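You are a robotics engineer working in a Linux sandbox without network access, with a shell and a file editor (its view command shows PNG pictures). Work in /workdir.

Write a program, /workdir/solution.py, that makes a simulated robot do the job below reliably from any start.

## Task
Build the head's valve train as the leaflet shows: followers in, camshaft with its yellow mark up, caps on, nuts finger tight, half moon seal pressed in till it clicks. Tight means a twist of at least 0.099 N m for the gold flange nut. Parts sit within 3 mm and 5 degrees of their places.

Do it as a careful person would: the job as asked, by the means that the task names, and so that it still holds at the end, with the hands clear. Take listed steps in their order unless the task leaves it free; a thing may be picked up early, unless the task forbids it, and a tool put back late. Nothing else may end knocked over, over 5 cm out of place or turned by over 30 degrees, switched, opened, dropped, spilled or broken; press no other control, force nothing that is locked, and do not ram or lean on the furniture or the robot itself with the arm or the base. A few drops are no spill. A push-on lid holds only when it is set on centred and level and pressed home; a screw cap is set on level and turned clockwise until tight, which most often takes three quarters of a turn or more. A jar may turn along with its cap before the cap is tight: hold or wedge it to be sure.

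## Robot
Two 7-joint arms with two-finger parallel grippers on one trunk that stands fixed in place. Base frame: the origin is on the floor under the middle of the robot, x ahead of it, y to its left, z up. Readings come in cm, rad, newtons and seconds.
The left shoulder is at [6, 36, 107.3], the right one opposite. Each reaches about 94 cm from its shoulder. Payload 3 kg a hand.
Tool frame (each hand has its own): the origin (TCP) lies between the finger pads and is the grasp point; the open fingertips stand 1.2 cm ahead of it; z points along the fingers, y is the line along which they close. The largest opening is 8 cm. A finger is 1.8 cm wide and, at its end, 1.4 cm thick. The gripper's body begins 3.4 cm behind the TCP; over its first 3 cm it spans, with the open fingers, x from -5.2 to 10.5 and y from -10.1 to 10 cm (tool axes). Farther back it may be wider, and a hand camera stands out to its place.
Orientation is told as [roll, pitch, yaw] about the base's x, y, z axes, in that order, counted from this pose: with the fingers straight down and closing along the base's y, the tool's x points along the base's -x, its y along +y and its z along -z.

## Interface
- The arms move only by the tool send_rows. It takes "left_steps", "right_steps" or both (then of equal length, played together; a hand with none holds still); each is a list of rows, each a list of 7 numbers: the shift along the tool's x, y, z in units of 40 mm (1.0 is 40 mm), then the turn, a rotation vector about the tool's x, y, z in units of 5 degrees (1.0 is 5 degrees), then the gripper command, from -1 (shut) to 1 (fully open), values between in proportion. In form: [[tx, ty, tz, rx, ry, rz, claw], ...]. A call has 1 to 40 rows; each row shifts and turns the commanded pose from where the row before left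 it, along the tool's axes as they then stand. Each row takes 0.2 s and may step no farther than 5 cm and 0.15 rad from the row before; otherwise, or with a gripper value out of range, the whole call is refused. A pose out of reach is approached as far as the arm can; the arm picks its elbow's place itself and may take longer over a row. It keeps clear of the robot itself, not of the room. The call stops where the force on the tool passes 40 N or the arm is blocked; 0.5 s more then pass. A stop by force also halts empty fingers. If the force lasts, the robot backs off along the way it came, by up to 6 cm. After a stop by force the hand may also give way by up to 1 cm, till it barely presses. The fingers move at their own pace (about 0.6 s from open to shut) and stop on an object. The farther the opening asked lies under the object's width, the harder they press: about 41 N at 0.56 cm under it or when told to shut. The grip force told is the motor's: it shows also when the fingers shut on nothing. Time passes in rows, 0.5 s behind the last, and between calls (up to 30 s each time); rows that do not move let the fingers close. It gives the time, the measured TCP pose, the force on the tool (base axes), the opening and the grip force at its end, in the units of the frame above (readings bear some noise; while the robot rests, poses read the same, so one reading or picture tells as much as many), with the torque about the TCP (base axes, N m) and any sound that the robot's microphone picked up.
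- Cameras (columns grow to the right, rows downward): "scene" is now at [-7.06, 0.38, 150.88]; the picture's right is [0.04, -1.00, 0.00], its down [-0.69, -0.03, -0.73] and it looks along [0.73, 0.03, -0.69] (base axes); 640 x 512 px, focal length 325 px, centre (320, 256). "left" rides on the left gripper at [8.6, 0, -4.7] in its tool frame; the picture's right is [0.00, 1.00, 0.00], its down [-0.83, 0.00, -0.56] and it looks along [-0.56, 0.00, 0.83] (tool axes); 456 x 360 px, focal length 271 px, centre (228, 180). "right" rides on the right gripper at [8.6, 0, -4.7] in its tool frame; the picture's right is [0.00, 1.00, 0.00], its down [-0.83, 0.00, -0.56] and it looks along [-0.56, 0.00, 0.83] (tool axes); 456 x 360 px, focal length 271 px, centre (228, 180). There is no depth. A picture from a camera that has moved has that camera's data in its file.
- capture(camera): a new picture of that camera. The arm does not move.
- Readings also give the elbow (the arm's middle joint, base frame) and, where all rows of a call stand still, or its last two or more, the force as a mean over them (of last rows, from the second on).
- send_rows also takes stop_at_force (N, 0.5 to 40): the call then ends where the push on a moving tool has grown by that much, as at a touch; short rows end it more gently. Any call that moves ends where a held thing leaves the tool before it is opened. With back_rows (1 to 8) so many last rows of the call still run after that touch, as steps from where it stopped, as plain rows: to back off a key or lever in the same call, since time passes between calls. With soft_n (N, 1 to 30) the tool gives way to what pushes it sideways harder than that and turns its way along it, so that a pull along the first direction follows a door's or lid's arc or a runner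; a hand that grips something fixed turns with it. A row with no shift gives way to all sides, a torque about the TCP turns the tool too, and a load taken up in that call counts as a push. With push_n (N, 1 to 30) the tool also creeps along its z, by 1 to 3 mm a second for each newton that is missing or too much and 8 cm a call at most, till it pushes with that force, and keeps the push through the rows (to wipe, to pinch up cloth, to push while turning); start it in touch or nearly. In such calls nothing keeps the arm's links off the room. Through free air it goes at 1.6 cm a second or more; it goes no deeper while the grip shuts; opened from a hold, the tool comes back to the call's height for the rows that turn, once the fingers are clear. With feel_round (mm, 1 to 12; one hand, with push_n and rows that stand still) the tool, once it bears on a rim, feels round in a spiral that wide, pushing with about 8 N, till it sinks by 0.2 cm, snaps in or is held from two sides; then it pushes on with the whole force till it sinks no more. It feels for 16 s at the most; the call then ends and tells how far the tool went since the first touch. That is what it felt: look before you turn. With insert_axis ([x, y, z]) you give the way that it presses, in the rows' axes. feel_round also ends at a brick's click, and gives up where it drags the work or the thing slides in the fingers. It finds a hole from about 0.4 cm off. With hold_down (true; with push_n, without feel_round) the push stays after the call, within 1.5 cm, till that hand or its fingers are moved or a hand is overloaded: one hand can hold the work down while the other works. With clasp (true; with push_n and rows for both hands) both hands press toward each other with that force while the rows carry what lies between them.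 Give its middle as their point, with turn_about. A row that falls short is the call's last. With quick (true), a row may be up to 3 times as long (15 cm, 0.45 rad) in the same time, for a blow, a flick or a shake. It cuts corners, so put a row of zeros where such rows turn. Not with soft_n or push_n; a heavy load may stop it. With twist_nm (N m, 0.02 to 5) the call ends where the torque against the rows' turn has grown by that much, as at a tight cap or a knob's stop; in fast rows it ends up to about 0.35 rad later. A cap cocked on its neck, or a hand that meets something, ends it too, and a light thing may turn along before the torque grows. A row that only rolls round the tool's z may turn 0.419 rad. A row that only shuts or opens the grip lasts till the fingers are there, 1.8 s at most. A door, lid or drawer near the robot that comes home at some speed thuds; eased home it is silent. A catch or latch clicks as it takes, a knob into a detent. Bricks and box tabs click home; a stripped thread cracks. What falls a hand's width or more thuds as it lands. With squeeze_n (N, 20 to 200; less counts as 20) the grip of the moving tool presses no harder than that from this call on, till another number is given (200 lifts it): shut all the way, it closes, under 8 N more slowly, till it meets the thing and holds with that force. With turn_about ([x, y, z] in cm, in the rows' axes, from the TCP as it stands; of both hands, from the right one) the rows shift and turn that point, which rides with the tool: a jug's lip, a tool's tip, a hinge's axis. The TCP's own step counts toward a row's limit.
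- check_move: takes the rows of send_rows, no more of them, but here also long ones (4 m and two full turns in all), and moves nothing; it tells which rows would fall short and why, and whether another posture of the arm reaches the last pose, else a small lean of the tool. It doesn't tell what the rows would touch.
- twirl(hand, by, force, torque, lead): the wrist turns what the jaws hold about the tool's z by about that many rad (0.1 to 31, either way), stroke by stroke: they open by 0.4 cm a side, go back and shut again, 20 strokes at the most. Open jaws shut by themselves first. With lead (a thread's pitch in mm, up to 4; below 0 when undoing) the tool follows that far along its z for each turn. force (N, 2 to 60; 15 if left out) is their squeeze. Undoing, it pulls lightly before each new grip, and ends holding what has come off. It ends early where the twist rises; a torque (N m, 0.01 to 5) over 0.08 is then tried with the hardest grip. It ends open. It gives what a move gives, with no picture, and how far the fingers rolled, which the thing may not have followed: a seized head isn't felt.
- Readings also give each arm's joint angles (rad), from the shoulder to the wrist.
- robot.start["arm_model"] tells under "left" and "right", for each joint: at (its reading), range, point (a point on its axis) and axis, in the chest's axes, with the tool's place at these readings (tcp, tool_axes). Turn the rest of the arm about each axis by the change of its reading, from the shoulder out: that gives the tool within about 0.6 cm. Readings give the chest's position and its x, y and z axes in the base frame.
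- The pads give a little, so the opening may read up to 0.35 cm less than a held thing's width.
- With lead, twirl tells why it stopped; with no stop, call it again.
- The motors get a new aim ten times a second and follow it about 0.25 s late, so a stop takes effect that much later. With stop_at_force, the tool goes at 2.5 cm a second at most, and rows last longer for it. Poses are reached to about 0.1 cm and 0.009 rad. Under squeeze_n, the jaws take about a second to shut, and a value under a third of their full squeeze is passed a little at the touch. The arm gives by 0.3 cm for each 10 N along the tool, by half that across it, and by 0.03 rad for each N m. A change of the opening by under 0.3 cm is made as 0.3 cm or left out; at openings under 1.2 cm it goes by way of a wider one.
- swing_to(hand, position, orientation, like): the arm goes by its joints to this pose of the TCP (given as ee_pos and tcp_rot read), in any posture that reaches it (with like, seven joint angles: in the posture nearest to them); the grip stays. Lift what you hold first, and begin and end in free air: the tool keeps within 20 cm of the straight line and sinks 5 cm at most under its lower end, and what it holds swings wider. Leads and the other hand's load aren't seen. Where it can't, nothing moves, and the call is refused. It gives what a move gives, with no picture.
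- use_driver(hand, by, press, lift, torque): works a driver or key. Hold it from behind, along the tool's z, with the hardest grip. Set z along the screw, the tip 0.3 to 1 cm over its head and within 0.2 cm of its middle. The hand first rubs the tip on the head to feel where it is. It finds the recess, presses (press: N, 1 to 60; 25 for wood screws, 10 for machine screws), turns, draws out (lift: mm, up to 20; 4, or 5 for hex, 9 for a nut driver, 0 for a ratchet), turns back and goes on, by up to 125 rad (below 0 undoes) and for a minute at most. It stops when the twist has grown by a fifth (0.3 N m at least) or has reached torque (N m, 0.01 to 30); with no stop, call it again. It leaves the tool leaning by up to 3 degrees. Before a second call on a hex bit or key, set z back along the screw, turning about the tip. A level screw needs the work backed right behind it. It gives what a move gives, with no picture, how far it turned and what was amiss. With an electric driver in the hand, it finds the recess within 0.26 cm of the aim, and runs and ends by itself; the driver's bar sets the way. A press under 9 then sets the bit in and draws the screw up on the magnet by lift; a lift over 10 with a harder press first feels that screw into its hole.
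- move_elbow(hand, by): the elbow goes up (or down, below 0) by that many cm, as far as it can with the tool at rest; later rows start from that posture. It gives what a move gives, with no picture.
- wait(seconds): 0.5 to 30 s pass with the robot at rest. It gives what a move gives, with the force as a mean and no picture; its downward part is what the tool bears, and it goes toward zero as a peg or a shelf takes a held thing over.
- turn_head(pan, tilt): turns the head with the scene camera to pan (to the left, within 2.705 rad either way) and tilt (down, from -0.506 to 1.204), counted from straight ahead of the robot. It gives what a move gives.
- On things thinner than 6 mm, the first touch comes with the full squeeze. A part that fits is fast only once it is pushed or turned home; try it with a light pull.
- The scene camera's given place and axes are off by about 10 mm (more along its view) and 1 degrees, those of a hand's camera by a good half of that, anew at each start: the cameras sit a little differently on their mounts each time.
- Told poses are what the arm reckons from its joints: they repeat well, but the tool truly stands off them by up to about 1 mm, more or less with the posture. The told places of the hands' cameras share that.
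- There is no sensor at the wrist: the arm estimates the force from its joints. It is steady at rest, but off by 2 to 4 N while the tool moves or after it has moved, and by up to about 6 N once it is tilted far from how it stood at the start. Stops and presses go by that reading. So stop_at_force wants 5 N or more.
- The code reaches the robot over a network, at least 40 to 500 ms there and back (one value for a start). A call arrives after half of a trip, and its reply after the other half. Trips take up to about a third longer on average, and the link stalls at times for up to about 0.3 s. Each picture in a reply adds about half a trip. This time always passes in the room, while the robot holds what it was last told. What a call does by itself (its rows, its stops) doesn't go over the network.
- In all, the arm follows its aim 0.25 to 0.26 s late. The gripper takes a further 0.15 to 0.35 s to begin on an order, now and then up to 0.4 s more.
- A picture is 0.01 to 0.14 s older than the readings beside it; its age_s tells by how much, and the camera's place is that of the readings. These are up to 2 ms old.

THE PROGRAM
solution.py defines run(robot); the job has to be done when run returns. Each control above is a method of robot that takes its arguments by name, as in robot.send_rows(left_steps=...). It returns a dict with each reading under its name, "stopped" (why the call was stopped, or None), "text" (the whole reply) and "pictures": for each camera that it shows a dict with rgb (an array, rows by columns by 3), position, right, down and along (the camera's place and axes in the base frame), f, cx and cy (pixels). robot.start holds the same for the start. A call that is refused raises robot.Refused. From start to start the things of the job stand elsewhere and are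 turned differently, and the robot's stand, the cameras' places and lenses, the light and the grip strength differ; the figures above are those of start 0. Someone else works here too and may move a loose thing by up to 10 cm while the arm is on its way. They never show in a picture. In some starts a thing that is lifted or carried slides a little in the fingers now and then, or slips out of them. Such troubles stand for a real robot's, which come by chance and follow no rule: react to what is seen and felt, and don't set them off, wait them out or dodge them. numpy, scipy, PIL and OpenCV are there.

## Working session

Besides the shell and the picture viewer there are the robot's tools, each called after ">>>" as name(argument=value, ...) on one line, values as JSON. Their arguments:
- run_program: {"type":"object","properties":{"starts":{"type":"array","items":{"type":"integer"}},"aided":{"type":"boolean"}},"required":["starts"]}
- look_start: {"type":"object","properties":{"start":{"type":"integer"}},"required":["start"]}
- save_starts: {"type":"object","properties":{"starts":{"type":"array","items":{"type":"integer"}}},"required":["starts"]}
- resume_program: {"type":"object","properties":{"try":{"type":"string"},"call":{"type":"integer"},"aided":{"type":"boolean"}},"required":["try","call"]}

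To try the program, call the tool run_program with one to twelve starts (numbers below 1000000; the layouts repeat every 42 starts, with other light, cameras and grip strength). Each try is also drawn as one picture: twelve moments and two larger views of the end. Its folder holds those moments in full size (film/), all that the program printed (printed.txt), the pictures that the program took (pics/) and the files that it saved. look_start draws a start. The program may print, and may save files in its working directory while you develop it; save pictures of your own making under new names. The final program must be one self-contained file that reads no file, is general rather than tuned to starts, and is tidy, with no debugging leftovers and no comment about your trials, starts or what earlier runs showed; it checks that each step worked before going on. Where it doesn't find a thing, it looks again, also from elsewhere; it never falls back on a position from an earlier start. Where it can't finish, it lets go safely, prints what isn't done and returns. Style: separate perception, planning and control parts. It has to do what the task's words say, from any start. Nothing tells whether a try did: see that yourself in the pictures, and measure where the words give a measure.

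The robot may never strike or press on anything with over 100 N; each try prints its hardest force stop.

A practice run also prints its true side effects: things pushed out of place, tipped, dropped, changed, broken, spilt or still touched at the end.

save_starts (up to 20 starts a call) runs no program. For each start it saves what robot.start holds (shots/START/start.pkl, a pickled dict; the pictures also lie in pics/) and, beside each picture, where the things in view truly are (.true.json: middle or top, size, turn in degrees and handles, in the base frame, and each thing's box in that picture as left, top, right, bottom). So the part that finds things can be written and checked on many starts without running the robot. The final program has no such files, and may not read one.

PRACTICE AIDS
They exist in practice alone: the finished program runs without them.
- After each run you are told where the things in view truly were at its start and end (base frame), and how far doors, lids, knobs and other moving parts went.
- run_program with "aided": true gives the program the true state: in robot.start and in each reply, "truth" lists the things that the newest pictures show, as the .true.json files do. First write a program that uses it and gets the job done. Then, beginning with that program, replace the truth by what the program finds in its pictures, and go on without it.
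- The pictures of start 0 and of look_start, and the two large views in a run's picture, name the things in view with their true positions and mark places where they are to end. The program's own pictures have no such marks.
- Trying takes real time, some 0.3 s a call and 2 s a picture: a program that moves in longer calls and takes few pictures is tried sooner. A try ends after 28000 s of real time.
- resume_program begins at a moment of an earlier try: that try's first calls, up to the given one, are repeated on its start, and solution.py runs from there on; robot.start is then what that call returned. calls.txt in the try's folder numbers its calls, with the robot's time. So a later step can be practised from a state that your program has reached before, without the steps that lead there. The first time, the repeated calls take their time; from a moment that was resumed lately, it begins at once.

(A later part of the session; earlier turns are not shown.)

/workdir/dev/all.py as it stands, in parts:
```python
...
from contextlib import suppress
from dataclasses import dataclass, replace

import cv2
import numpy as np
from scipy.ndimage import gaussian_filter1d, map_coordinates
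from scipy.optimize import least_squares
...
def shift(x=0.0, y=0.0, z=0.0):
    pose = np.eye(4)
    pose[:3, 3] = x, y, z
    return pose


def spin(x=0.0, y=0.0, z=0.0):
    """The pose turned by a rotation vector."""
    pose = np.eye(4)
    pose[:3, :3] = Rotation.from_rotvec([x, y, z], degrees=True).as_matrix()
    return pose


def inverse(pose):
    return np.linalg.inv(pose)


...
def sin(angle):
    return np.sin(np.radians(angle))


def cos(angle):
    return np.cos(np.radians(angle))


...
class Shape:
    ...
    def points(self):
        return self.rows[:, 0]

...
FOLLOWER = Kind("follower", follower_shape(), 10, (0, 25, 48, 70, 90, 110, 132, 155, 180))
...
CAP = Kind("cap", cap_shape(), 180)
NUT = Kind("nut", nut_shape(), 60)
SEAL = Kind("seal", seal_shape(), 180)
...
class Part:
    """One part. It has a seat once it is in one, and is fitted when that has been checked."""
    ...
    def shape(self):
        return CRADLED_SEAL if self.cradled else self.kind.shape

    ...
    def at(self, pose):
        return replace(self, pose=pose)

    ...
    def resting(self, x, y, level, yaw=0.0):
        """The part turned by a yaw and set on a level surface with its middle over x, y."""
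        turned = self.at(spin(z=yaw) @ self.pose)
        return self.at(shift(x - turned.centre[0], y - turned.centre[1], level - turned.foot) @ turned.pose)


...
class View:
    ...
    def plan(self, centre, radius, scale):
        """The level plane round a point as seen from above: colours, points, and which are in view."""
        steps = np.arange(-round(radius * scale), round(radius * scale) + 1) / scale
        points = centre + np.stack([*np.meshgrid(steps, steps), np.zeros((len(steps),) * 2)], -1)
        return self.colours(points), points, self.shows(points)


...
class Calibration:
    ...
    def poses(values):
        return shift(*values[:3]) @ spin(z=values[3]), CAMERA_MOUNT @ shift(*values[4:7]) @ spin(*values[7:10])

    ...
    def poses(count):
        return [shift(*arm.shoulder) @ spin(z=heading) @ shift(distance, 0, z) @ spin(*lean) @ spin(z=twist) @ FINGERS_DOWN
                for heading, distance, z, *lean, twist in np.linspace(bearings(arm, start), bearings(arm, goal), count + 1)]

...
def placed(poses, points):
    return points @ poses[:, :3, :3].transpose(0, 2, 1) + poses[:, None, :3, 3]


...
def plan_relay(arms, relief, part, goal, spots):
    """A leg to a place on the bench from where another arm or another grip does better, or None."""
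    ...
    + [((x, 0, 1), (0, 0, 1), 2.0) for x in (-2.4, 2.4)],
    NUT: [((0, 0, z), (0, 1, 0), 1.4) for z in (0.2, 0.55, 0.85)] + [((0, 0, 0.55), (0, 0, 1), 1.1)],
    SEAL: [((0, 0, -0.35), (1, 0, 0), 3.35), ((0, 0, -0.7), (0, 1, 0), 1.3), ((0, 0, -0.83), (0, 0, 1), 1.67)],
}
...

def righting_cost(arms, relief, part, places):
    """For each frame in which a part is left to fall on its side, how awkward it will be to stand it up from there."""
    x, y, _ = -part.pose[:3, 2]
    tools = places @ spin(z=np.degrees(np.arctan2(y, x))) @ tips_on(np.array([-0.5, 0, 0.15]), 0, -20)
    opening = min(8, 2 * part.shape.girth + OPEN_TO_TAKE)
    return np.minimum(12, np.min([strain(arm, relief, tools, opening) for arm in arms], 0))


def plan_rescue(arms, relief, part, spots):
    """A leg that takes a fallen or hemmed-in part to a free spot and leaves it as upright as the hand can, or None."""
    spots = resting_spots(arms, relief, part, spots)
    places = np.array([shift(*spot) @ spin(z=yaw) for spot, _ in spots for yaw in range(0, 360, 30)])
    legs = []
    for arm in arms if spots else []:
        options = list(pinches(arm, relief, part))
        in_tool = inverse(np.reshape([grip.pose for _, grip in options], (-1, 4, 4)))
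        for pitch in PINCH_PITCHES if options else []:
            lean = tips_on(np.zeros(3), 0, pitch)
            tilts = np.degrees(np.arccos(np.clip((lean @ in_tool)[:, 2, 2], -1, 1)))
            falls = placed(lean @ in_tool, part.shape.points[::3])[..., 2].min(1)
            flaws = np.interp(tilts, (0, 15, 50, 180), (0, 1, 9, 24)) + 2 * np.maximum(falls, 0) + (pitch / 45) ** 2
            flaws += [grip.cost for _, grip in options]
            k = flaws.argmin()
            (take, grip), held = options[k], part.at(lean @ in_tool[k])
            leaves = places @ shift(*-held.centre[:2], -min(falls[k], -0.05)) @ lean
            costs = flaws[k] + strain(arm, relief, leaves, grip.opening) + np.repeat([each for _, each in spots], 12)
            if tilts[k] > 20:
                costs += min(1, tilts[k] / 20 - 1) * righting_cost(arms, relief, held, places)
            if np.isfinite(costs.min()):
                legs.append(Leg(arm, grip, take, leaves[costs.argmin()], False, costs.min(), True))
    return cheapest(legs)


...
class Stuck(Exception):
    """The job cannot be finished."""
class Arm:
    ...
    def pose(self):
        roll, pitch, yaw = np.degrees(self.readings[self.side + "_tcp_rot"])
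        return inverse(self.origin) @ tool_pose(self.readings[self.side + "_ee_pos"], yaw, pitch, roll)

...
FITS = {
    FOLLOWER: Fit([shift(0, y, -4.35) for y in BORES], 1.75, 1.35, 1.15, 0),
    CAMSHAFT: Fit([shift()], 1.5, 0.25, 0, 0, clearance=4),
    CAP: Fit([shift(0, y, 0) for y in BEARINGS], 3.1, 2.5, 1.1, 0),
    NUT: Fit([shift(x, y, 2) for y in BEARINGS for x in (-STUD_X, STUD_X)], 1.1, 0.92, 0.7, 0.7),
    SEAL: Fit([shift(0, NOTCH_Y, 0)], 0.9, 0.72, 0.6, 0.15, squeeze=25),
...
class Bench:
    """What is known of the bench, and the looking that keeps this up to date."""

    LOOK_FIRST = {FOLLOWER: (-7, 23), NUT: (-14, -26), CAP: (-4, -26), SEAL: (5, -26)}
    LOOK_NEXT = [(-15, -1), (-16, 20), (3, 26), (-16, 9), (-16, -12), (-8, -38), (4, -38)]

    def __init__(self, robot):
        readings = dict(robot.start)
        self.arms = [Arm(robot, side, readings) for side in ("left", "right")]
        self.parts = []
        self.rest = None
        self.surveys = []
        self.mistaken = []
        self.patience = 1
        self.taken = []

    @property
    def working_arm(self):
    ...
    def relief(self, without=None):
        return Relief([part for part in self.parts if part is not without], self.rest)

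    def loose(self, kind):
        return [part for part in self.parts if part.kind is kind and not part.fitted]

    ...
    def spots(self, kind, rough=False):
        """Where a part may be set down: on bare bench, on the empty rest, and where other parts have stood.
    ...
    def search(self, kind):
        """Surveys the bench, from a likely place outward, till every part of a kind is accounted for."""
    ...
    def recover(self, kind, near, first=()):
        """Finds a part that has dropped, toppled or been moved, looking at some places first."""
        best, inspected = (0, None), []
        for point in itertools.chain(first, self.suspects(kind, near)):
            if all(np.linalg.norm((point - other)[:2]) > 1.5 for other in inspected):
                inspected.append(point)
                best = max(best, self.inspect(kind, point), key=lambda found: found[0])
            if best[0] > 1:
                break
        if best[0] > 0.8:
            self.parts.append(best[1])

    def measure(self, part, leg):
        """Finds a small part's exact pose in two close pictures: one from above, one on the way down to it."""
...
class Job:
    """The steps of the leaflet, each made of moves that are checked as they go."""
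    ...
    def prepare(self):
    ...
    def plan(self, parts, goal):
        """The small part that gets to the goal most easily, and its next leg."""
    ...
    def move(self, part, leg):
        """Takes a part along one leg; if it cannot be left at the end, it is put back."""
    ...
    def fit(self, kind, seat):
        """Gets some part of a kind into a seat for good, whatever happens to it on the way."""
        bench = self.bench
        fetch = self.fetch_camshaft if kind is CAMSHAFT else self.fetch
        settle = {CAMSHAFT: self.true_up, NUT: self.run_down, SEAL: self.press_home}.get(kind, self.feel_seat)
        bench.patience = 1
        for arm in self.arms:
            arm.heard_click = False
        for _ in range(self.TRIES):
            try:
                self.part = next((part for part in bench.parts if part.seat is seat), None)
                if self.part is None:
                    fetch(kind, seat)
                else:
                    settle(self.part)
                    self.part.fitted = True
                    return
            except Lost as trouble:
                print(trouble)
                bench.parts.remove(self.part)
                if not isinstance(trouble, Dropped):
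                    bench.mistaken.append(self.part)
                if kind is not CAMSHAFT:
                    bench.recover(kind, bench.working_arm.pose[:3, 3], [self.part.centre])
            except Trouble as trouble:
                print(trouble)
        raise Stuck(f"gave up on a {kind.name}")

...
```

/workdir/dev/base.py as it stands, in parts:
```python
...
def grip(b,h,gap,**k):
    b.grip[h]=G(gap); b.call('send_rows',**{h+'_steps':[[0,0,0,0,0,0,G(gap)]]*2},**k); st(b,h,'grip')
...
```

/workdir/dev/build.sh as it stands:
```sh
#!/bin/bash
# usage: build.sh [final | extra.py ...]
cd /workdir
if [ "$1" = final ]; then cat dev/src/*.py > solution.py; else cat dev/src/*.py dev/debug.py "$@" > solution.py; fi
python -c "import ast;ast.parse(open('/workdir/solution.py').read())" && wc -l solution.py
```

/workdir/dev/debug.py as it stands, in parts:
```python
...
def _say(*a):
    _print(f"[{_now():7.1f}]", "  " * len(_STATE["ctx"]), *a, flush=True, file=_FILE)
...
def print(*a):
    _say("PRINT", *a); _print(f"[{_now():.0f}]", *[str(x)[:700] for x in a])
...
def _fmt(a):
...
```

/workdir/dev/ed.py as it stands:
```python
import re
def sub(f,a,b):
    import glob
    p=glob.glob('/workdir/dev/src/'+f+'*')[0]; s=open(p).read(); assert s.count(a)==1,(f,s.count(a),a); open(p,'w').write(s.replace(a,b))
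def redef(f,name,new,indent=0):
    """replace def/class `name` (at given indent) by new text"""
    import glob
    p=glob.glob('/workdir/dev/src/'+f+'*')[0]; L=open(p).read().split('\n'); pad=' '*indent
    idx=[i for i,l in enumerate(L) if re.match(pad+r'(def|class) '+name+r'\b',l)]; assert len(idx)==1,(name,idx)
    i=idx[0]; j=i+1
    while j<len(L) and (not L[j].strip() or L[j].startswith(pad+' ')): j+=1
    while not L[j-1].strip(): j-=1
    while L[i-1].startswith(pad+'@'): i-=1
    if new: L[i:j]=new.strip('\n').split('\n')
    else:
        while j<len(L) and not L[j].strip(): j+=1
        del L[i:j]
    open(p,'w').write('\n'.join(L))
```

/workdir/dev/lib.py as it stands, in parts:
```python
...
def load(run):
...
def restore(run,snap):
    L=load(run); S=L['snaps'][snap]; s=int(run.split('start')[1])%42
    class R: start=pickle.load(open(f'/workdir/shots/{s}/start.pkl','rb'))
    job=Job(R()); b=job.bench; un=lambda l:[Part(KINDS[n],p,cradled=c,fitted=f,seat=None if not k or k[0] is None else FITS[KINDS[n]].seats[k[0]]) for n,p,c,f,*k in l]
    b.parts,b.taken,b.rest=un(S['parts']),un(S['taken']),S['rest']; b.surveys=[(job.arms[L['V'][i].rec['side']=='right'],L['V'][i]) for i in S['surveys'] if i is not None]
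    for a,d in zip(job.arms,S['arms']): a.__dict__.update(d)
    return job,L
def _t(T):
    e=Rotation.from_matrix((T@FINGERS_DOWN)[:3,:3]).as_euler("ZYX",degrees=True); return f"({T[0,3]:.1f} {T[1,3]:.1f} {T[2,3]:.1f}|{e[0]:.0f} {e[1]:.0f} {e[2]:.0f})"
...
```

```bash
cd /workdir; cat dev/src/f_control.py; ls dev/*.py
```

```text
# ============================================================================
# Control: an arm, commanded in the head's frame
# ============================================================================

class Lost(Trouble):
    """A part is not where it was thought to be."""


class Dropped(Lost):
    """A part has left the fingers."""


class Stuck(Exception):
    """The job cannot be finished."""


class Arm:
    """Sends poses as rows and keeps track of the commanded pose, its aim."""

    EASY_JOINTS = np.array([-0.6, 0.35, 0, 1.6, 0, 1.2, -0.8])

    def __init__(self, robot, side, readings):
        self.robot, self.side, self.readings = robot, side, readings
        self.sign = 1 if side == "left" else -1
        self.origin = np.eye(4)
        self.mount = CAMERA_MOUNT
        self.aim = self.pose
        self.opening = 8.0
        self.parked = False
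        self.shunned = []
        self.heard_click = False

    @property
    def pose(self):
        roll, pitch, yaw = np.degrees(self.readings[self.side + "_tcp_rot"])
        return inverse(self.origin) @ tool_pose(self.readings[self.side + "_ee_pos"], yaw, pitch, roll)

    @property
    def gap(self):
        return self.readings[self.side + "_finger_gap"]

    @property
    def shoulder(self):
        return apply(inverse(self.origin), np.add(self.readings["chest position"], [6, 36 * self.sign, 0]))

    @property
    def parking(self):
        return inverse(self.origin) @ tool_pose((60, 74 * self.sign, 112), -10 * self.sign)

    @property
    def contorted(self):
        """Whether the shoulder or the wrist has flipped over, which leaves the arm little room to move."""
        joints = np.array(self.readings[self.side + "_joint angles"])
        return np.any(np.abs(joints[[0, 2, 4]]) > [1.9, 1.5, 2.0]) or joints[5] < -0.1

    def rebase(self, origin):
        """From now on, reckons from this pose of the present frame."""
        self.origin = self.origin @ origin
        self.aim = inverse(origin) @ self.aim

    def look(self):
        return View(self.robot.capture(camera=self.side)["pictures"][self.side], self.pose, self.mount, self.gap)

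    def play(self, steps, **options):
        """Plays poses, and numbers as finger openings; tells why the robot stopped, if it did."""
        for first in range(0, len(steps), 40):
            rows = []
            for step in steps[first:first + 40]:
                pose, self.opening = (self.aim, step) if np.isscalar(step) else (step, self.opening)
                change = inverse(self.aim) @ pose
                turn = Rotation.from_matrix(change[:3, :3]).as_rotvec(degrees=True)
                rows.append(np.round([*change[:3, 3] / 4, *turn / 5, self.opening / 4 - 1], 7).tolist())
                self.aim = pose
            try:
                self.readings.update(self.robot.send_rows(**{self.side + "_steps": rows}, **options))
            except self.robot.Refused as refusal:
                self.aim = self.pose
                raise Trouble(f"a move was refused: {refusal}") from refusal
            self.heard_click |= any(sound in self.readings["text"] for sound in ("click", "snap"))
            stop = self.readings["stopped"]
            if stop:
                self.aim = self.pose
                if "left the tool" in stop:
                    raise Dropped("the part left the fingers")
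                return stop
        return None

    def off_aim(self):
        miss = inverse(self.aim) @ self.pose
        return np.linalg.norm(miss[:3, 3]) > 0.45 or Rotation.from_matrix(miss[:3, :3]).magnitude() > 0.04

    def follow(self, poses):
        """Goes through free air to the last pose and comes to rest there."""
        goal = poses[-1]
        for _ in range(3):
            stop = self.play(poses + [goal] * 2)
            if stop:
                raise Trouble(f"the {self.side} arm was stopped on its way: {stop}")
            if not self.off_aim():
                miss = inverse(self.aim) @ self.pose
                turn = Rotation.from_matrix(miss[:3, :3]).as_rotvec(degrees=True)
                self.aim = self.aim @ shift(*miss[:3, 3] / 2) @ spin(*turn / 2)
                return
            self.aim = self.pose
            poses = glide(self, self.aim, goal)
        raise Trouble(f"the {self.side} arm falls short")

    def swing_home(self):
        """Goes by the joints to the parking pose, in an easy posture."""
        home = self.origin @ self.parking
        orientation = Rotation.from_matrix((home @ FINGERS_DOWN)[:3, :3]).as_euler("xyz")
        like = self.EASY_JOINTS * [self.sign, 1, 1, 1, 1, 1, 1]
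        try:
            self.readings.update(self.robot.swing_to(
                hand=self.side, position=home[:3, 3].tolist(), orientation=orientation.tolist(), like=like.tolist()))
        except self.robot.Refused as refusal:
            raise Trouble(f"a swing was refused: {refusal}") from refusal
        self.aim = self.pose

    def lift_elbow(self):
        """Brings the elbow up, which draws the wrist in toward the shoulder."""
        with suppress(self.robot.Refused):
            self.readings.update(self.robot.move_elbow(hand=self.side, by=20))

    def go(self, goal, step=2.0):
        self.follow(glide(self, self.aim, goal, step))

    def rise(self, height):
        self.go(within_reach(self, shift(z=height) @ self.aim))

    def touch(self, goal, force, step=0.2):
        """Goes slowly toward a goal; tells whether something was in the way."""
        stop = self.play(glide(self, self.aim, goal, step) + [goal], stop_at_force=force)
        if self.off_aim():
            self.aim = self.pose
        return stop is not None

    def feel_in(self, width_mm):
        """Feels round on a rim till the held part sinks in; tells whether it was felt to be in."""
        stop = self.play([self.aim] * 3, push_n=6, feel_round=width_mm, insert_axis=(-self.aim[2, :3]).tolist())
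        self.aim = self.pose
        return "held from two sides" in (stop or "")

    def open_to(self, opening):
        self.play([float(min(opening, 8)), self.aim])

    def close(self, squeeze):
        self.play([0.0, self.aim, self.aim], squeeze_n=squeeze)

    def press(self, pose, span, force, step=0.1):
        """Presses down through a span of heights over a pose and lifts off again; returns where it stopped."""
        self.go(shift(z=span[0]) @ pose)
        self.touch(shift(z=span[1]) @ pose, force, step)
        height = self.pose[2, 3] - pose[2, 3]
        self.go(shift(z=span[0]) @ pose)
        return height
dev/all.py
dev/ba0.py
dev/base.py
dev/base2.py
dev/cover.py
dev/cs_cases.py
dev/cs_load.py
dev/cs_new.py
dev/csstory.py
dev/debug.py
dev/drops.py
dev/e1.py
dev/e10.py
dev/e11.py
dev/e12.py
dev/e13.py
dev/e14.py
dev/e2.py
dev/e3.py
dev/e4.py
dev/e5.py
dev/e6.py
dev/e7.py
dev/e8.py
dev/e9.py
dev/ed.py
dev/lanemap.py
dev/lib.py
dev/meas.py
dev/mont.py
dev/ms_eval.py
dev/ms_set.py
dev/ms_show.py
dev/natural.py
dev/pairs.py
dev/plan_test.py
dev/resume.py
dev/sheet.py
dev/show.py
dev/slides.py
dev/story.py
dev/tools.py
dev/x_data.py
dev/x_drop.py
dev/x_elbow.py
dev/x_fol.py
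dev/x_force.py
dev/x_force2.py
dev/x_force3.py
dev/x_ident.py
dev/x_lobe.py
dev/x_prep.py
dev/x_resume.py
dev/x_skip.py
dev/x_tmp.py
dev/x_wrist.py
```

```bash
cd /workdir; rm -rf dev/src_050; cp -r dev/src dev/src_050; grep -n "gaussian_filter1d\|cache" dev/src/*.py; cat > /tmp/e1.py <<'E'
exec(open('/workdir/dev/ed.py').read())
sub('a_','from dataclasses import dataclass, replace\n','from dataclasses import dataclass, replace\nfrom functools import cache\n')
sub('a_','import gaussian_filter1d, map_coordinates','import gaussian_filter, gaussian_filter1d, map_coordinates')
sub('e_','''    NUT: [((0, 0, z), (0, 1, 0), 1.4) for z in (0.2, 0.55, 0.85)] + [((0, 0, 0.55), (0, 0, 1), 1.1)],
''','''    NUT: [((0, 0, z), line, width) for z in (0.2, 0.55, 0.85) for line, width in (((0, 1, 0), 1.4), ((1, 0, 0), 1.5))]
    + [((0, 0, 0.55), (0, 0, 1), 1.1)],
''')
sub('e_','''def righting_cost(''','''@cache
def fall_map(shape):
    """The tilt in which a shape comes to rest, by the tilt and heading of "up" in its frame, in steps of 3 degrees.

    It tips over its lowest corner till it stands. The map is blurred: near a tipping point, it may go either way.
    """
    tilts, headings = np.mgrid[0:181:3, 0:360:3]
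    ups = np.stack([sin(tilts) * cos(headings), sin(tilts) * sin(headings), cos(tilts)], -1)
    corners = np.vstack([prism.corners for prism in shape.prisms]) - shape.centre
    for step in np.linspace(0.1, 0.02, 150):
        lowest = corners[(ups @ corners.T).argmin(-1)]
        ups += step * (lowest - np.sum(lowest * ups, -1, keepdims=True) * ups) / shape.radius
        ups /= np.linalg.norm(ups, axis=-1, keepdims=True)
    return gaussian_filter(np.degrees(np.arccos(np.clip(ups[..., 2], -1, 1))), 2.5, mode=("nearest", "wrap"))


def fall(shape, poses):
    """For each pose in which a shape is let go, its tilt before and after it has fallen."""
    x, y, z = poses[:, 2, :3].T
    tilts = np.degrees(np.arccos(np.clip(z, -1, 1)))
    rows, columns = np.round(np.array([tilts, np.degrees(np.arctan2(y, x))]) / 3).astype(int)
    return tilts, fall_map(shape)[rows, columns % 120]


def righting_cost(''')
sub('e_','''            tilts = np.degrees(np.arccos(np.clip((lean @ in_tool)[:, 2, 2], -1, 1)))
            falls = placed(lean @ in_tool, part.shape.points[::3])[..., 2].min(1)
            flaws = np.interp(tilts, (0, 15, 50, 180), (0, 1, 9, 24)) + 2 * np.maximum(falls, 0) + (pitch / 45) ** 2
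            flaws += [grip.cost for _, grip in options]
''','''            tilts, fallen = fall(part.shape, lean @ in_tool)
            drops = placed(lean @ in_tool, part.shape.points[::3])[..., 2].min(1)
            flaws = np.interp(tilts, (0, 15, 50, 180), (0, 1, 6.5, 12)) + fallen / 8 + 2 * np.maximum(drops, 0)
            flaws += [grip.cost + (pitch / 45) ** 2 for _, grip in options]
''')
sub('e_','-min(falls[k], -0.05)','-min(drops[k], -0.05)')
sub('e_','''            if tilts[k] > 20:
                costs += min(1, tilts[k] / 20 - 1) * righting_cost(arms, relief, held, places)
''','''            if fallen[k] > 10:
                costs += min(1, fallen[k] / 45) * righting_cost(arms, relief, held, places)
''')
E
python /tmp/e1.py; cat > /tmp/t1.py <<'E'
exec(open('/workdir/dev/lib.py').read())
import time
ims=[]
for k in (FOLLOWER,CAP,NUT,SEAL):
    t=time.time(); m=fall_map(k.shape); print(k.name,round(time.time()-t,1)); print(' about x',m[::4,30].round().astype(int)); print(' about y',m[::4,0].round().astype(int))
job,L=restore('050_start137',14); b=job.bench
b.parts=[p for p in b.parts if not (p.kind is NUT and not p.fitted and p.pose[0,3]<-14 and abs(p.pose[1,3]+22)<1)]
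rel=b.relief()
for kind in (NUT,FOLLOWER,CAP,SEAL):
  sp=b.spots(kind,rough=True)
  for (x,y,z) in [(-14.57,-21.7,-11.25),(-14,8,-12.05)]:
    for tilt,yaw in [(90,0),(90,70),(90,180),(90,250),(180,20)]:
        if kind is not NUT and (y<0 or yaw in(70,250)): continue
        p=Part(kind,spin(x=tilt)).resting(x,y,z,yaw); t=time.time()
        leg=plan_rescue(job.arms,rel,p,sp)
        if leg is None: print(kind.name,x,y,tilt,yaw,None); continue
        pl=leg.leave@inverse(leg.grip.pose)
        print(kind.name,y,tilt,yaw,leg.arm.side,_t(leg.take),_t(leg.leave),'w',leg.grip.width,'cost %.1f'%leg.cost,np.round(fall(p.shape,pl[None])).ravel(),'drop %.2f'%(p.at(pl).foot),'%.1fs'%(time.time()-t))
E
python - < /tmp/t1.py
```

```text
dev/src/a_geometry.py:14:from scipy.ndimage import gaussian_filter1d, map_coordinates
dev/src/c_perception.py:116:            evidence = gaussian_filter1d(evidence, 0.5 + 2 * blur, axis=1)
follower 0.1
 about x [  0   0   1   4  38  83  90  90  90  90  97 142 176 180 180 180]
 about y [  0   0   1   4  38  83  90  90  90  90  97 142 176 180 180 180]
cap 0.1
 about x [  0   0   4  38  82  90  90  90  90  90  90  98 143 177 180 180]
 about y [  0   0   1   1   1   5  40  84 103 154 178 180 180 180 180 180]
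nut 0.1
 about x [  0   0   0   1  16  71  97  98  98  99 111 157 178 179 180 180]
 about y [  0   0   0   1  15  69  95  96  96  97 118 165 179 180 180 180]
seal 0.1
 about x [  3   6   9  37  81  90  90  90  90  90  90  98 144 177 180 180]
 about y [  3   7   7   7   7   7   7   7   8  35 133 177 179 179 179 180]
nut -21.7 90 0 right (-14.6 -22.1 -9.6|90 -24 0) (-9.6 -22.6 -9.7|-60 51 0) w 1.5 cost 5.6 [15.  0.] drop -11.05 2.1s
nut -21.7 90 70 right (-14.2 -21.8 -9.7|170 -15 0) (-9.6 -22.5 -9.7|-60 51 0) w 1.5 cost 8.2 [26.  1.] drop -11.18 2.5s
nut -21.7 90 180 right (-14.6 -21.4 -9.8|-90 -9 0) (-9.7 -22.4 -9.7|-60 51 0) w 1.5 cost 7.9 [30.  1.] drop -11.22 2.9s
nut -21.7 90 250 right (-14.9 -21.6 -9.8|-20 -6 -0) (-9.8 -22.3 -9.7|-60 51 0) w 1.5 cost 8.1 [33.  1.] drop -11.23 2.9s
nut -21.7 180 20 right (-14.5 -21.9 -9.6|-70 48 0) (-9.8 -25.7 -9.7|-90 -15 0) w 1.5 cost 28.0 [117. 105.] drop -11.19 5.7s
nut 8 90 0 left (-14.0 8.0 -10.7|0 -0 0) (-19.1 -3.2 -9.8|-60 -0 0) w 1.1 cost 22.9 [90. 98.] drop -11.15 4.7s
nut 8 90 70 left (-14.3 8.1 -10.1|-0 12 0) (-18.0 21.4 -10.4|180 -27 0) w 1.5 cost 21.1 [54. 41.] drop -12.06 4.9s
nut 8 90 180 right (-14.0 8.0 -10.6|-0 -6 0) (-17.8 3.1 -9.7|120 18 0) w 1.1 cost 22.4 [90. 97.] drop -11.05 4.8s
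nut 8 90 250 left (-13.7 7.9 -10.6|-10 -9 0) (-18.2 2.3 -9.6|-120 51 0) w 1.5 cost 9.9 [31.  1.] drop -10.57 3.6s
nut 8 180 20 left (-14.0 8.0 -10.5|10 -15 0) (-20.1 2.0 -9.6|-120 51 0) w 1.4 cost 30.9 [114. 102.] drop -10.93 6.8s
follower 8 90 0 left (-14.0 8.0 -10.5|0 -12 0) (-19.0 -3.2 -9.6|-60 -0 0) w 2.6 cost 22.5 [90. 90.] drop -11.14 4.6s
follower 8 90 180 right (-14.1 8.1 -9.5|129 39 0) (-18.6 26.0 -9.4|120 -24 0) w 3.9 cost 17.4 [46. 25.] drop -12.05 4.7s
follower 8 180 20 left (-14.0 8.0 -10.0|10 -12 0) (-19.3 26.2 -9.8|-120 51 0) w 3.0 cost 26.9 [117.  93.] drop -12.05 4.6s
cap 8 90 0 left (-11.7 8.0 -10.4|20 -27 0) (-19.0 2.2 -9.5|-120 51 0) w 2.0 cost 24.8 [70. 38.] drop -11.15 1.2s
cap 8 90 180 right (-11.6 7.9 -10.5|-0 -15 0) (-18.6 2.1 -9.4|120 3 0) w 2.0 cost 24.5 [90. 90.] drop -11.14 1.2s
cap 8 180 20 left (-14.1 8.0 -10.5|-0 -21 0) (-19.5 28.3 -8.4|-120 54 0) w 1.6 cost 35.3 [105. 110.] drop -12.05 1.4s
seal 8 90 0 left (-14.1 8.0 -10.5|0 -18 0) (-18.1 2.2 -9.0|-120 54 0) w 1.67 cost 16.8 [90. 15.] drop -11.16 3.3s
seal 8 90 180 right (-14.1 8.0 -10.5|-0 -18 -0) (-17.6 -2.3 -9.0|120 54 0) w 1.67 cost 16.9 [90. 15.] drop -11.14 3.2s
seal 8 180 20 left (-14.1 8.0 -10.2|10 -24 0) (-20.1 1.9 -9.0|-120 54 0) w 1.3 cost 21.0 [102.  15.] drop -11.20 3.4s
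```

```bash
cd /workdir; cat dev/x_drop.py | head -50; python dev/resume.py 050_start137 14 2
```

```text
def _build(self):
    b = self.bench; self.prepare(); b.search(SEAL)
    rng = np.random.default_rng(int(abs(self.arms[0].origin[0, 3]) * 1e4) % 9973)
    seen = {}
    def note(v, arm):
        for t in v.truth or []:
            if t["name"] in _TRUE: yield _TRUE[t["name"]], apply(inverse(arm.origin), t["centre"]), t
    for kind in [FOLLOWER] * 6 + [NUT] * 4 + [CAP] * 3 + [SEAL]:
        try:
            fit = FITS[kind]; seat = fit.seats[rng.integers(len(fit.seats))]; goal = shift(z=fit.let_go) @ seat
            if not b.loose(kind): continue
            part, leg = self.plan(b.loose(kind), goal)
            try: b.measure(part, leg)
            except Lost: b.parts.remove(part); continue
            _, leg = self.plan([part], goal); arm = leg.arm
            held = self.grasp(part, leg); part.cradled = False
            arm.go(shift(z=1.6) @ arm.aim, 0.6)
            way = route(arm, b.relief(part), shift(z=1.6) @ leg.leave, apply(held, part.shape.points[::3]))
            k = int(rng.uniform(0.15, 1.0) * len(way)); start = part.centre
            arm.play(way[:max(1, k - 1)]) if k > 38 else None
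            arm.opening = 0.0
            rows = way[max(1, k - 1) if k > 38 else 0:k]
            arm.play(rows + [arm.gap + 0.9] + [way[min(k, len(way) - 1)]] * 3)
            at = arm.pose[:3, 3]; b.parts.remove(part); arm.rise(4)
            others = [p.centre for p in b.loose(kind)] + seen.get(kind.name, [])
            v = b.overlook(np.r_[at[:2], BENCH_Z + 0.6 if np.any(np.abs(at[:2]) > [7, 16]) else FLOOR_Z], 27); arm = min(self.arms, key=lambda a: a.parked)
            new = lambda l: [(c, t) for n, c, t in l if n == kind.name and all(np.linalg.norm(c - o) > 1.6 for o in others)]
            found = new(note(v, arm))
            if not found:
                class _S: truth = self.arms[0].robot.capture(camera="scene").get("truth")
                found = new(note(_S, arm))
            if not found: _say("DROP", kind.name, "from", start, "at", at, "-> unseen"); continue
            c, t = min(found, key=lambda f: np.linalg.norm(f[0] - at)); seen.setdefault(kind.name, []).append(c)
            n0 = v.number
            _say("DROP", kind.name, "from", start, "at", at, "->", c, "yaw", t.get("yaw"), "tilt", t.get("tilt"), "views", n0)
            b.parts.append(Part(kind, shift(*c - kind.shape.centre + [0, 0, 0.3]), fitted=True))
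            if c[2] > -14 and (t.get("tilt", 0) > 8 or c[2] > -8):
                v1 = b.overlook(c, 15); b.overlook(c, 15, unlike=v1.eye)
        except Trouble as e:
            print("trouble", e)
Job.build = _build
2461 solution.py
snapshot at call 608 nut
```

```bash
cd /workdir; grep -n "PRINT\|< plan\|< inspect\|SNAP" runs/050_start135/log.txt | sed 's/  */ /g; s/cpu.*//' | awk '/SNAP 1[67]/{f=1} f' | cut -c1-200 | head -30; echo ...; grep "PRINT\|< plan\|< inspect\|SNAP" runs/050_start135/log.txt | sed 's/  */ /g; s/cpu.*//' | tail -22 | cut -c1-200
```

```text
927:[ 2131.1] SNAP 16 call 690
929:[ 2131.1] < plan [nut(-12.61 -30.27 -10.51 | 2.3 0.0 0.0), Leg[right take(-12.61 -30.27 -8.89 | 122.3 -8.0 0.0) leave(2.40 -9.60 4.31 | 60.0 -8.0 0.0) last=True w=1.3 cost=0.28]] 
941:[ 2143.8] < plan [nut(-12.13 -30.53 -11.20 | 2.8 0.0 0.0), Leg[right take(-12.13 -30.53 -9.59 | 122.8 -8.0 0.0) leave(2.40 -9.60 4.31 | 60.0 -8.0 0.0) last=True w=1.3 cost=0.29]] 
1002:[ 2381.2] SNAP 17 call 753
1013:[ 2388.0] < plan [seal(7.94 -25.36 -9.46 | 1.5 0.0 0.0), Leg[right take(7.94 -25.36 -8.95 | 7.5 -12.0 12.0) leave(-18.00 -15.25 -9.87 | 66.0 -12.0 12.0) last=False w=1.3 cost=11.78]] 
1025:[ 2401.2] < plan [seal(7.97 -25.36 -9.45 | 1.5 0.0 0.0), Leg[right take(7.97 -25.36 -8.94 | 175.5 12.0 -12.0) leave(-18.00 -15.25 -9.87 | 54.0 12.0 -12.0) last=False w=1.3 cost=11.59]] 
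1035:[ 2423.6] PRINT the part left the fingers
1050:[ 2440.6] < inspect [0.669, seal(9.46 -26.75 -10.72 | 1.5 0.0 0.0)] 
1073:[ 2525.8] < inspect [0.991, seal(0.97 -17.02 -9.50 | -148.2 -7.6 74.5)] 
1087:[ 2602.4] < inspect [1.833, seal(0.42 -16.61 -11.51 | -152.8 0.0 90.0)] 
1088:[ 2602.4] PRINT no way to bring the seal to its place
1103:[ 2675.3] < inspect [1.637, seal(0.40 -16.62 -11.47 | -151.7 0.0 90.0)] 
1104:[ 2675.3] PRINT no way to bring the seal to its place
1119:[ 2748.6] < inspect [1.712, seal(0.39 -16.62 -11.42 | -152.1 0.0 90.0)] 
1120:[ 2748.6] PRINT no way to bring the seal to its place
1135:[ 2821.0] < inspect [1.688, seal(0.40 -16.65 -11.42 | -151.0 0.0 90.0)] 
1136:[ 2821.0] PRINT no way to bring the seal to its place
1152:[ 2893.7] < inspect [1.708, seal(0.38 -16.61 -11.51 | -149.9 0.0 90.0)] 
1153:[ 2893.7] PRINT no way to bring the seal to its place
1168:[ 2967.7] < inspect [1.680, seal(0.42 -16.63 -11.36 | -150.4 0.0 90.0)] 
1169:[ 2967.7] PRINT no way to bring the seal to its place
1183:[ 3039.8] < inspect [0.991, seal(0.47 -16.58 -11.53 | -72.0 0.0 90.0)] 
1207:[ 3090.4] < inspect [0.657, seal(9.40 -22.93 -10.88 | -137.2 -0.6 80.8)] 
1241:[ 3169.8] < inspect [1.160, seal(-5.00 -13.10 -1.37 | 89.9 0.0 0.0)] 
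1242:[ 3169.8] PRINT no way to bring the seal to its place
1258:[ 3241.1] < inspect [0.889, seal(-4.86 -13.09 -0.67 | 90.9 0.0 0.0)] 
1290:[ 3310.3] < inspect [0.716, seal(-7.06 -12.74 -11.47 | 104.7 0.0 90.0)] 
1304:[ 3359.4] < inspect [1.095, seal(-4.81 -13.72 -2.15 | 86.4 -22.6 10.8)] 
1305:[ 3359.4] PRINT no way to bring the seal to its place
1322:[ 3419.2] < inspect [0.952, seal(-3.51 -14.19 -2.06 | -0.7 0.0 90.0)] 
...
[ 7094.1] < inspect [0.621, seal(-17.66 -20.86 -11.66 | 69.2 -0.0 90.0)] 
[ 7162.2] < inspect [0.630, seal(-18.01 -35.77 -10.50 | 0.0 0.0 90.0)] 
[ 7227.8] < inspect [0.474, seal(-9.81 -18.78 -9.12 | 1.5 0.0 0.0)] 
[ 7286.4] < inspect [0.946, seal(-4.81 -13.85 1.06 | 91.2 0.0 0.0)] 
[ 7373.1] < inspect [1.146, seal(-4.96 -13.35 -0.44 | 88.1 -9.8 -166.3)] 
[ 7373.1] PRINT no way to bring the seal to its place
[ 7428.0] < inspect [1.213, seal(-4.80 -13.75 0.80 | 92.7 4.7 1.7)] 
[ 7428.0] < plan [seal(-4.80 -13.75 0.80 | 92.7 4.7 1.7), Leg[right take(-4.93 -13.69 1.55 | 2.6 1.7 -4.7) leave(-15.56 -1.47 -8.69 | -0.0 -0.0 0.0) last=False w=3.35 cost=1.24]] 
[ 7473.3] PRINT no way to bring the seal to its place
[ 7504.3] < inspect [1.030, seal(-4.79 -13.73 0.81 | 91.4 0.0 0.0)] 
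[ 7504.3] < plan [seal(-4.79 -13.73 0.81 | 91.4 0.0 0.0), Leg[right take(-4.94 -13.74 1.56 | 1.4 -0.0 0.0) leave(-15.56 -1.47 -8.69 | -0.0 -0.0 0.0) last=False w=3.35 cost=1.24]] 
[ 7543.7] PRINT no way to bring the seal to its place
[ 7574.5] < inspect [0.762, seal(-4.99 -13.14 -1.25 | 89.7 0.0 0.0)] 
[ 7660.7] < inspect [1.042, seal(-3.73 -12.81 -1.63 | 129.0 -18.3 87.5)] 
[ 7660.7] PRINT no way to bring the seal to its place
[ 7731.9] < inspect [0.932, seal(-2.14 -9.25 -2.20 | 113.7 -0.0 90.0)] 
[ 7807.7] < inspect [1.158, seal(-4.63 -13.75 1.17 | 86.7 -10.4 11.6)] 
[ 7807.7] < plan [seal(-4.63 -13.75 1.17 | 86.7 -10.4 11.6), Leg[right take(-4.76 -13.63 1.50 | 88.9 -6.0 0.0) leave(-15.26 -1.47 -9.14 | 0.0 3.0 0.0) last=False w=1.3 cost=4.25]] 
[ 7851.5] PRINT the fingers did not get the seal properly
[ 7877.4] < inspect [1.109, seal(-4.79 -13.78 1.27 | 91.5 -14.5 1.9)] 
[ 7877.4] PRINT stopped: gave up on a seal
[ 7913.5] PRINT not done: 1 x seal
```

>>> resume_program(try="050_start137", call=608, aided=false)

```text
start 137: the program ran to its end; ended at 2081 s after 171 calls; force stops 1, the hardest at 42 N; side effects: none; picture: runs/051_start137/film.png
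truly, at the start (base frame, cm): cam follower middle [67.3, 15.8, 74.3], turned -96.0 degrees; cam follower middle [66.6, 9.7, 74.3], turned -96.0 degrees; cam follower middle [73.2, 15.2, 74.3], turned -96.0 degrees; cam follower middle [72.6, 9.0, 74.3], turned -96.0 degrees; cam follower middle [79.2, 14.5, 74.3], turned -96.0 degrees; cam follower middle [78.5, 8.4, 74.3], turned -96.0 degrees; new camshaft middle [63.0, -12.6, 76.2], turned -86.0 degrees; cam cap middle [74.4, -37.3, 73.8], turned 3.0 degrees; cam cap middle [78.9, -37.1, 73.8], turned 3.0 degrees; cam cap middle [83.5, -36.8, 73.8], turned 3.0 degrees; gold flange nut middle [64.9, -33.2, 73.3], turned -87.0 degrees; gold flange nut middle [65.2, -37.7, 73.3], turned -87.0 degrees; gold flange nut middle [65.4, -42.2, 73.3], turned -87.0 degrees; gold flange nut middle [69.5, -33.0, 73.3], turned -87.0 degrees; gold flange nut middle [69.8, -37.5, 73.3], turned -87.0 degrees; gold flange nut middle [70.0, -42.0, 73.3], turned -87.0 degrees
truly, at the end (base frame, cm): cam follower middle [79.5, -17.9, 81.0], turned 160.0 degrees; cam follower middle [79.5, -23.3, 81.0], turned -103.0 degrees; cam follower middle [79.5, -8.3, 81.0], turned -104.0 degrees; cam follower middle [79.5, -13.7, 81.0], turned 18.0 degrees; cam follower middle [79.5, -4.1, 81.0], turned -61.0 degrees; cam follower middle [79.5, 1.3, 81.0], turned -106.0 degrees; new camshaft middle [79.5, -12.3, 84.0], turned -90.0 degrees; cam cap middle [79.5, -1.3, 85.1], turned -90.0 degrees; cam cap middle [79.5, -11.0, 85.1], turned -90.0 degrees; cam cap middle [79.5, -20.6, 85.1], turned -90.0 degrees; gold flange nut middle [65.4, -42.2, 73.3], turned -87.0 degrees; half moon seal middle [90.0, -36.5, 73.7], turned -87.0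 degrees; black boot middle [62.3, -59.5, 74.6], turned -90.0 degrees; black boot middle [62.3, -55.7, 74.6], turned -90.0 degrees; black boot middle [62.3, -51.9, 74.6], turned -90.0 degrees; red boot middle [62.3, -48.1, 74.6], turned -90.0 degrees
[1587] the part left the fingers
[2081] not done: 1 x nut
[2081] not done: 1 x seal
```

```bash
cd /workdir; for r in runs/04[3-5]_* runs/050_*; do awk -v r=$r '/> fit /{if(n>5)print r,kind,"inspects",n,"noway",w,"ok"; n=0;w=0; kind=$0; sub(/.*> fit /,"",kind); sub(/ .*/,"",kind)} /< inspect/{n++} /no way/{w++} /stopped:/{print r,kind,"inspects",n,"noway",w,"FAILED"; n=0} END{if(n>5)print r,kind,"inspects",n,"noway",w,"ok(last)"}' $r/log.txt; done
```

```text
runs/043_start105 seal inspects 29 noway 19 FAILED
runs/043_start110 nut inspects 22 noway 2 ok
runs/043_start110 nut inspects 0 noway 0 FAILED
runs/043_start112 nut inspects 9 noway 0 ok
runs/045_start115 seal inspects 32 noway 10 FAILED
runs/045_start122 nut inspects 19 noway 0 ok
runs/045_start122 nut inspects 25 noway 0 FAILED
runs/050_start128 seal inspects 12 noway 0 ok(last)
runs/050_start132 follower inspects 41 noway 1 ok
runs/050_start132 follower inspects 12 noway 0 FAILED
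runs/050_start135 seal inspects 82 noway 22 FAILED
runs/050_start137 nut inspects 37 noway 0 FAILED
```

```bash
cd /workdir; grep "PRINT\|< plan\|< inspect\|SNAP\|squeeze_n" runs/051_start137/log.txt | sed 's/  */ /g; s/cpu.*//' | cut -c1-200 | head -30; cat runs/051_start137/printed.txt | tail; diff -rq dev/src dev/src_050
```

```text
[ 1566.3] SNAP 0 call 0
[ 1566.3] < plan [nut(-14.40 -22.13 -10.58 | 41.0 0.0 0.0), Leg[right take(-14.40 -22.13 -8.88 | 41.0 15.0 -0.0) leave(2.40 9.60 4.39 | 180.0 15.0 0.0) last=True w=1.3 cost=0.95]] 
[ 1575.9] < plan [nut(-14.54 -22.22 -11.25 | 67.8 0.0 0.0), Leg[right take(-14.54 -22.22 -9.56 | 67.8 15.0 0.0) leave(2.40 9.60 4.39 | 180.0 15.0 0.0) last=True w=1.3 cost=0.97]] 
[ 1583.2] #9 right 3 {'squeeze_n': 60} (-14.55 -22.20 -9.55 | 67.7 15.4 -0.1) gap 1.26 N 28.8 F [-0.8, -0.4, 2.0] | 
[ 1586.9] PRINT the part left the fingers
[ 1607.8] < inspect [1.998, nut(-14.47 -22.01 -11.26 | 4.4 0.0 0.0)] 
[ 1607.8] < plan [nut(-14.21 -26.54 -10.68 | 59.6 0.0 0.0), Leg[right take(-14.21 -26.54 -8.99 | 59.6 15.0 0.0) leave(2.40 9.60 4.39 | 180.0 15.0 0.0) last=True w=1.3 cost=0.96]] 
[ 1621.8] < plan [nut(-14.34 -26.67 -11.25 | 60.2 0.0 0.0), Leg[right take(-14.34 -26.67 -9.56 | 60.2 15.0 0.0) leave(2.40 9.60 4.39 | 180.0 15.0 0.0) last=True w=1.3 cost=0.97]] 
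[ 1628.5] #30 right 3 {'squeeze_n': 60} (-14.34 -26.65 -9.60 | 60.3 15.0 -0.1) gap 1.23 N 29.0 F [-0.5, -0.1, 1.6] | 
[ 1655.3] #42 right 3 {'squeeze_n': 60} (2.41 9.64 4.37 | 0.2 -15.0 -0.1) gap 1.23 N 28.8 F [-1.5, 0.7, -0.4] T [0.11, -0.29, 0.45] | 
[ 1913.6] SNAP 1 call 122
[ 1913.6] < plan [nut(-14.47 -22.01 -11.26 | 4.4 0.0 0.0), Leg[right take(-14.47 -22.01 -9.68 | 64.4 5.0 0.0) leave(-2.40 -9.60 4.27 | 60.0 5.0 -0.0) last=True w=1.3 cost=0.09]] 
[ 1925.0] < plan [nut(-14.45 -22.03 -11.16 | 4.2 0.0 0.0), Leg[right take(-14.45 -22.03 -9.59 | 64.2 5.0 0.0) leave(-2.40 -9.60 4.27 | 60.0 5.0 -0.0) last=True w=1.3 cost=0.09]] 
[ 1931.8] #130 right 3 {'squeeze_n': 60} (-14.48 -22.05 -9.56 | 64.5 5.1 0.1) gap 1.23 N 28.5 F [-0.2, -0.9, 1.4] | 
[ 1953.6] #142 right 3 {'squeeze_n': 60} (-2.35 -9.62 4.26 | 120.1 -0.3 -0.2) gap 1.26 N 29.2 F [-0.6, -0.3, 1.1] T [-0.01, 0.01, 0.26] | 
[ 2081.0] PRINT not done: 1 x nut
[ 2081.0] PRINT not done: 1 x seal
[1587] the part left the fingers
[2081] not done: 1 x nut
[2081] not done: 1 x seal
Files dev/src/a_geometry.py and dev/src_050/a_geometry.py differ
Files dev/src/e_planning.py and dev/src_050/e_planning.py differ
```

View /workdir/runs/051_start137/film.png

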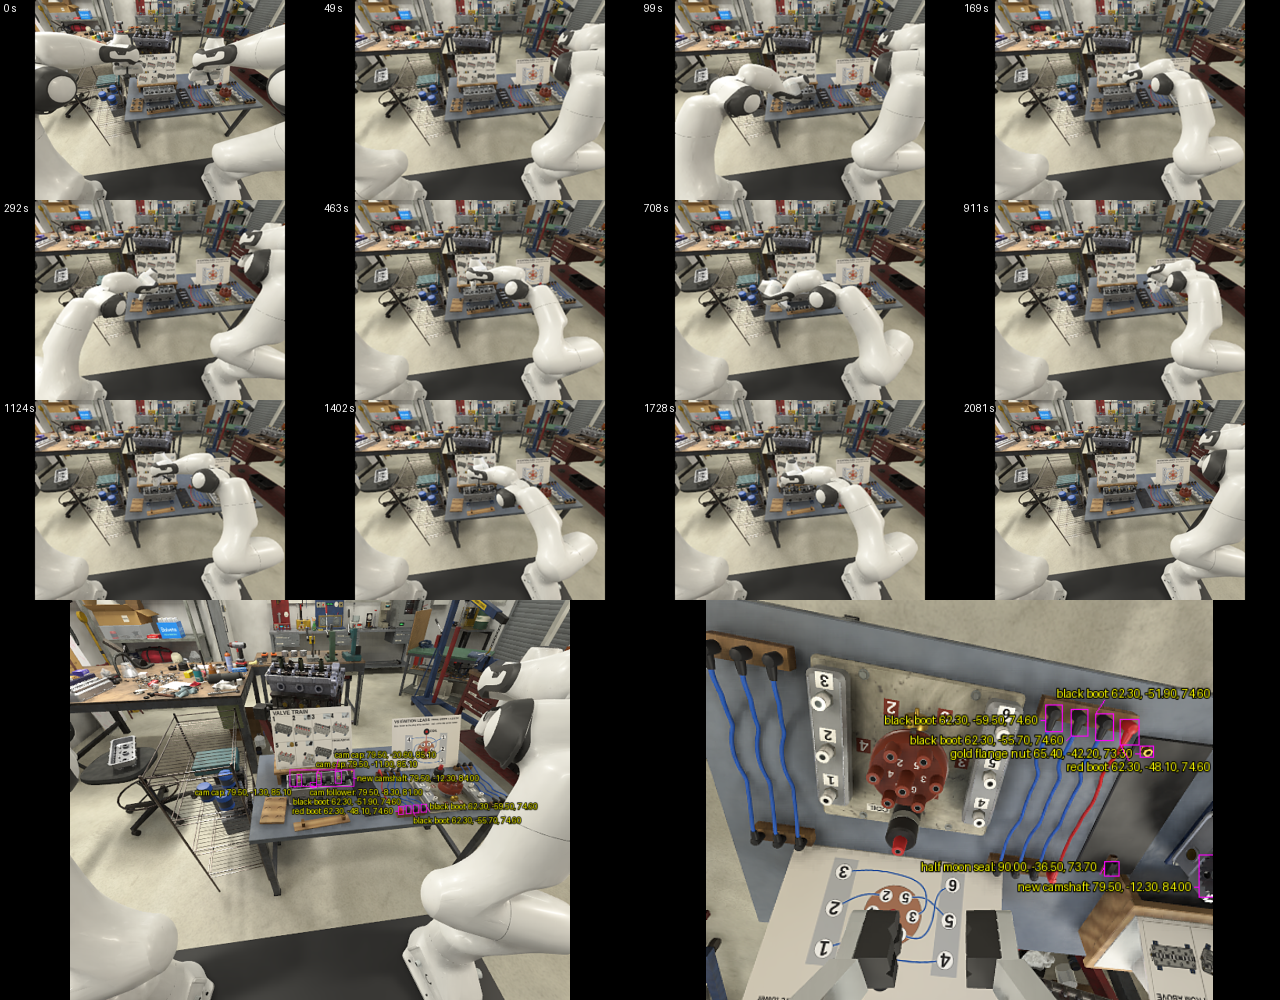

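```bash
cd /workdir; cat > /tmp/e2.py <<'E'
exec(open('/workdir/dev/ed.py').read())
sub('g_','''        self.patience = 1
        self.taken = []
''','''        self.patience = 1
        self.inspections = 0
        self.taken = []
''')
sub('g_','''(-8, -38), (4, -38)]
''','''(-8, -38), (4, -38)]
    MOST_INSPECTIONS = 25
''')
sub('g_','''looking at some places first."""
''','''looking at some places first.

        After many inspections for one seat, only the likeliest place is looked at.
        """
''')
sub('g_','''                inspected.append(point)
''','''                inspected.append(point)
                self.inspections += 1
''')
sub('g_','''            if best[0] > 1:
''','''            if best[0] > 1 or self.inspections > self.MOST_INSPECTIONS:
''')
sub('g_','''        bench.patience = 1
''','''        bench.patience, bench.inspections = 1, 0
''')
E
python /tmp/e2.py
cat > dev/x_topple.py <<'E'

def _build(self):
    global fall
    b = self.bench; self.prepare(); true_fall = fall
    key = [k for k, p in _KEYS.items() if np.allclose(p, self.arms[0].robot.start["pictures"]["scene"]["position"], atol=0.02)]
    kind, target = _CASES[key[0]]; kind = {k.name: k for k in FITS}[kind]
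    if kind is SEAL: b.search(SEAL)
    def leg_once(part):
        leg = plan_rescue(self.arms, b.relief(part), part, b.spots(kind, rough=True))
        _say("LEG", _fmt(part), _fmt(leg), None if leg is None else np.round(true_fall(part.kind.shape, (leg.leave @ inverse(leg.grip.pose))[None])).ravel())
        try: self.move(part, leg)
        except Trouble as e: print(e)
        b.parts.remove(part); n = len(b.parts); b.inspections = 18
        b.recover(kind, part.centre, [part.centre])
        if len(b.parts) == n: raise Stuck("not found")
        _say("NOW", _fmt(b.parts[-1])); return b.parts[-1]
    tilt = lambda p: np.degrees(np.arccos(np.clip(p.pose[2, 2], -1, 1)))
    part, leg = self.plan(b.loose(kind), shift(z=1) @ FITS[kind].seats[0]); b.measure(part, leg)
    if kind is SEAL:
        leg = plan_relay(self.arms, b.relief(part), part, shift(z=1) @ FITS[kind].seats[0], b.spots(kind)); self.move(part, leg)
    fall = lambda shape, poses: tuple(np.abs(t - target) for t in true_fall(shape, poses))
    for _ in range(3):
        part = leg_once(part)
        if abs(tilt(part) - target) < 25: break
    fall = true_fall; print("upset", kind.name, round(tilt(part)))
    for n in range(5):
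        if part.upright: break
        part = leg_once(part); print("leg", n, round(tilt(part)))
Job.build = _build
E
python - <<'E'
import pickle
cases={1:('nut',90),2:('nut',90),3:('nut',180),5:('nut',180),7:('seal',180),8:('follower',180),9:('cap',90),10:('nut',90)}
keys={s:[float(v) for v in pickle.load(open(f'/workdir/shots/{s}/start.pkl','rb'))['pictures']['scene']['position']] for s in cases}
open('/workdir/dev/x_topple.py','a').write(f'_CASES={cases!r}\n_KEYS={keys!r}\n'); print(keys)
E
dev/build.sh dev/x_topple.py
```

```text
{1: [-6.99, -0.53, 151.02], 2: [-7.21, -1.05, 150.71], 3: [-8.09, -1.63, 149.6], 5: [-7.08, -0.7, 150.88], 7: [-7.12, 1.26, 150.91], 8: [-7.07, -0.84, 150.92], 9: [-7.08, -0.81, 150.89], 10: [-7.06, 0.0, 150.88]}
2480 solution.py
```

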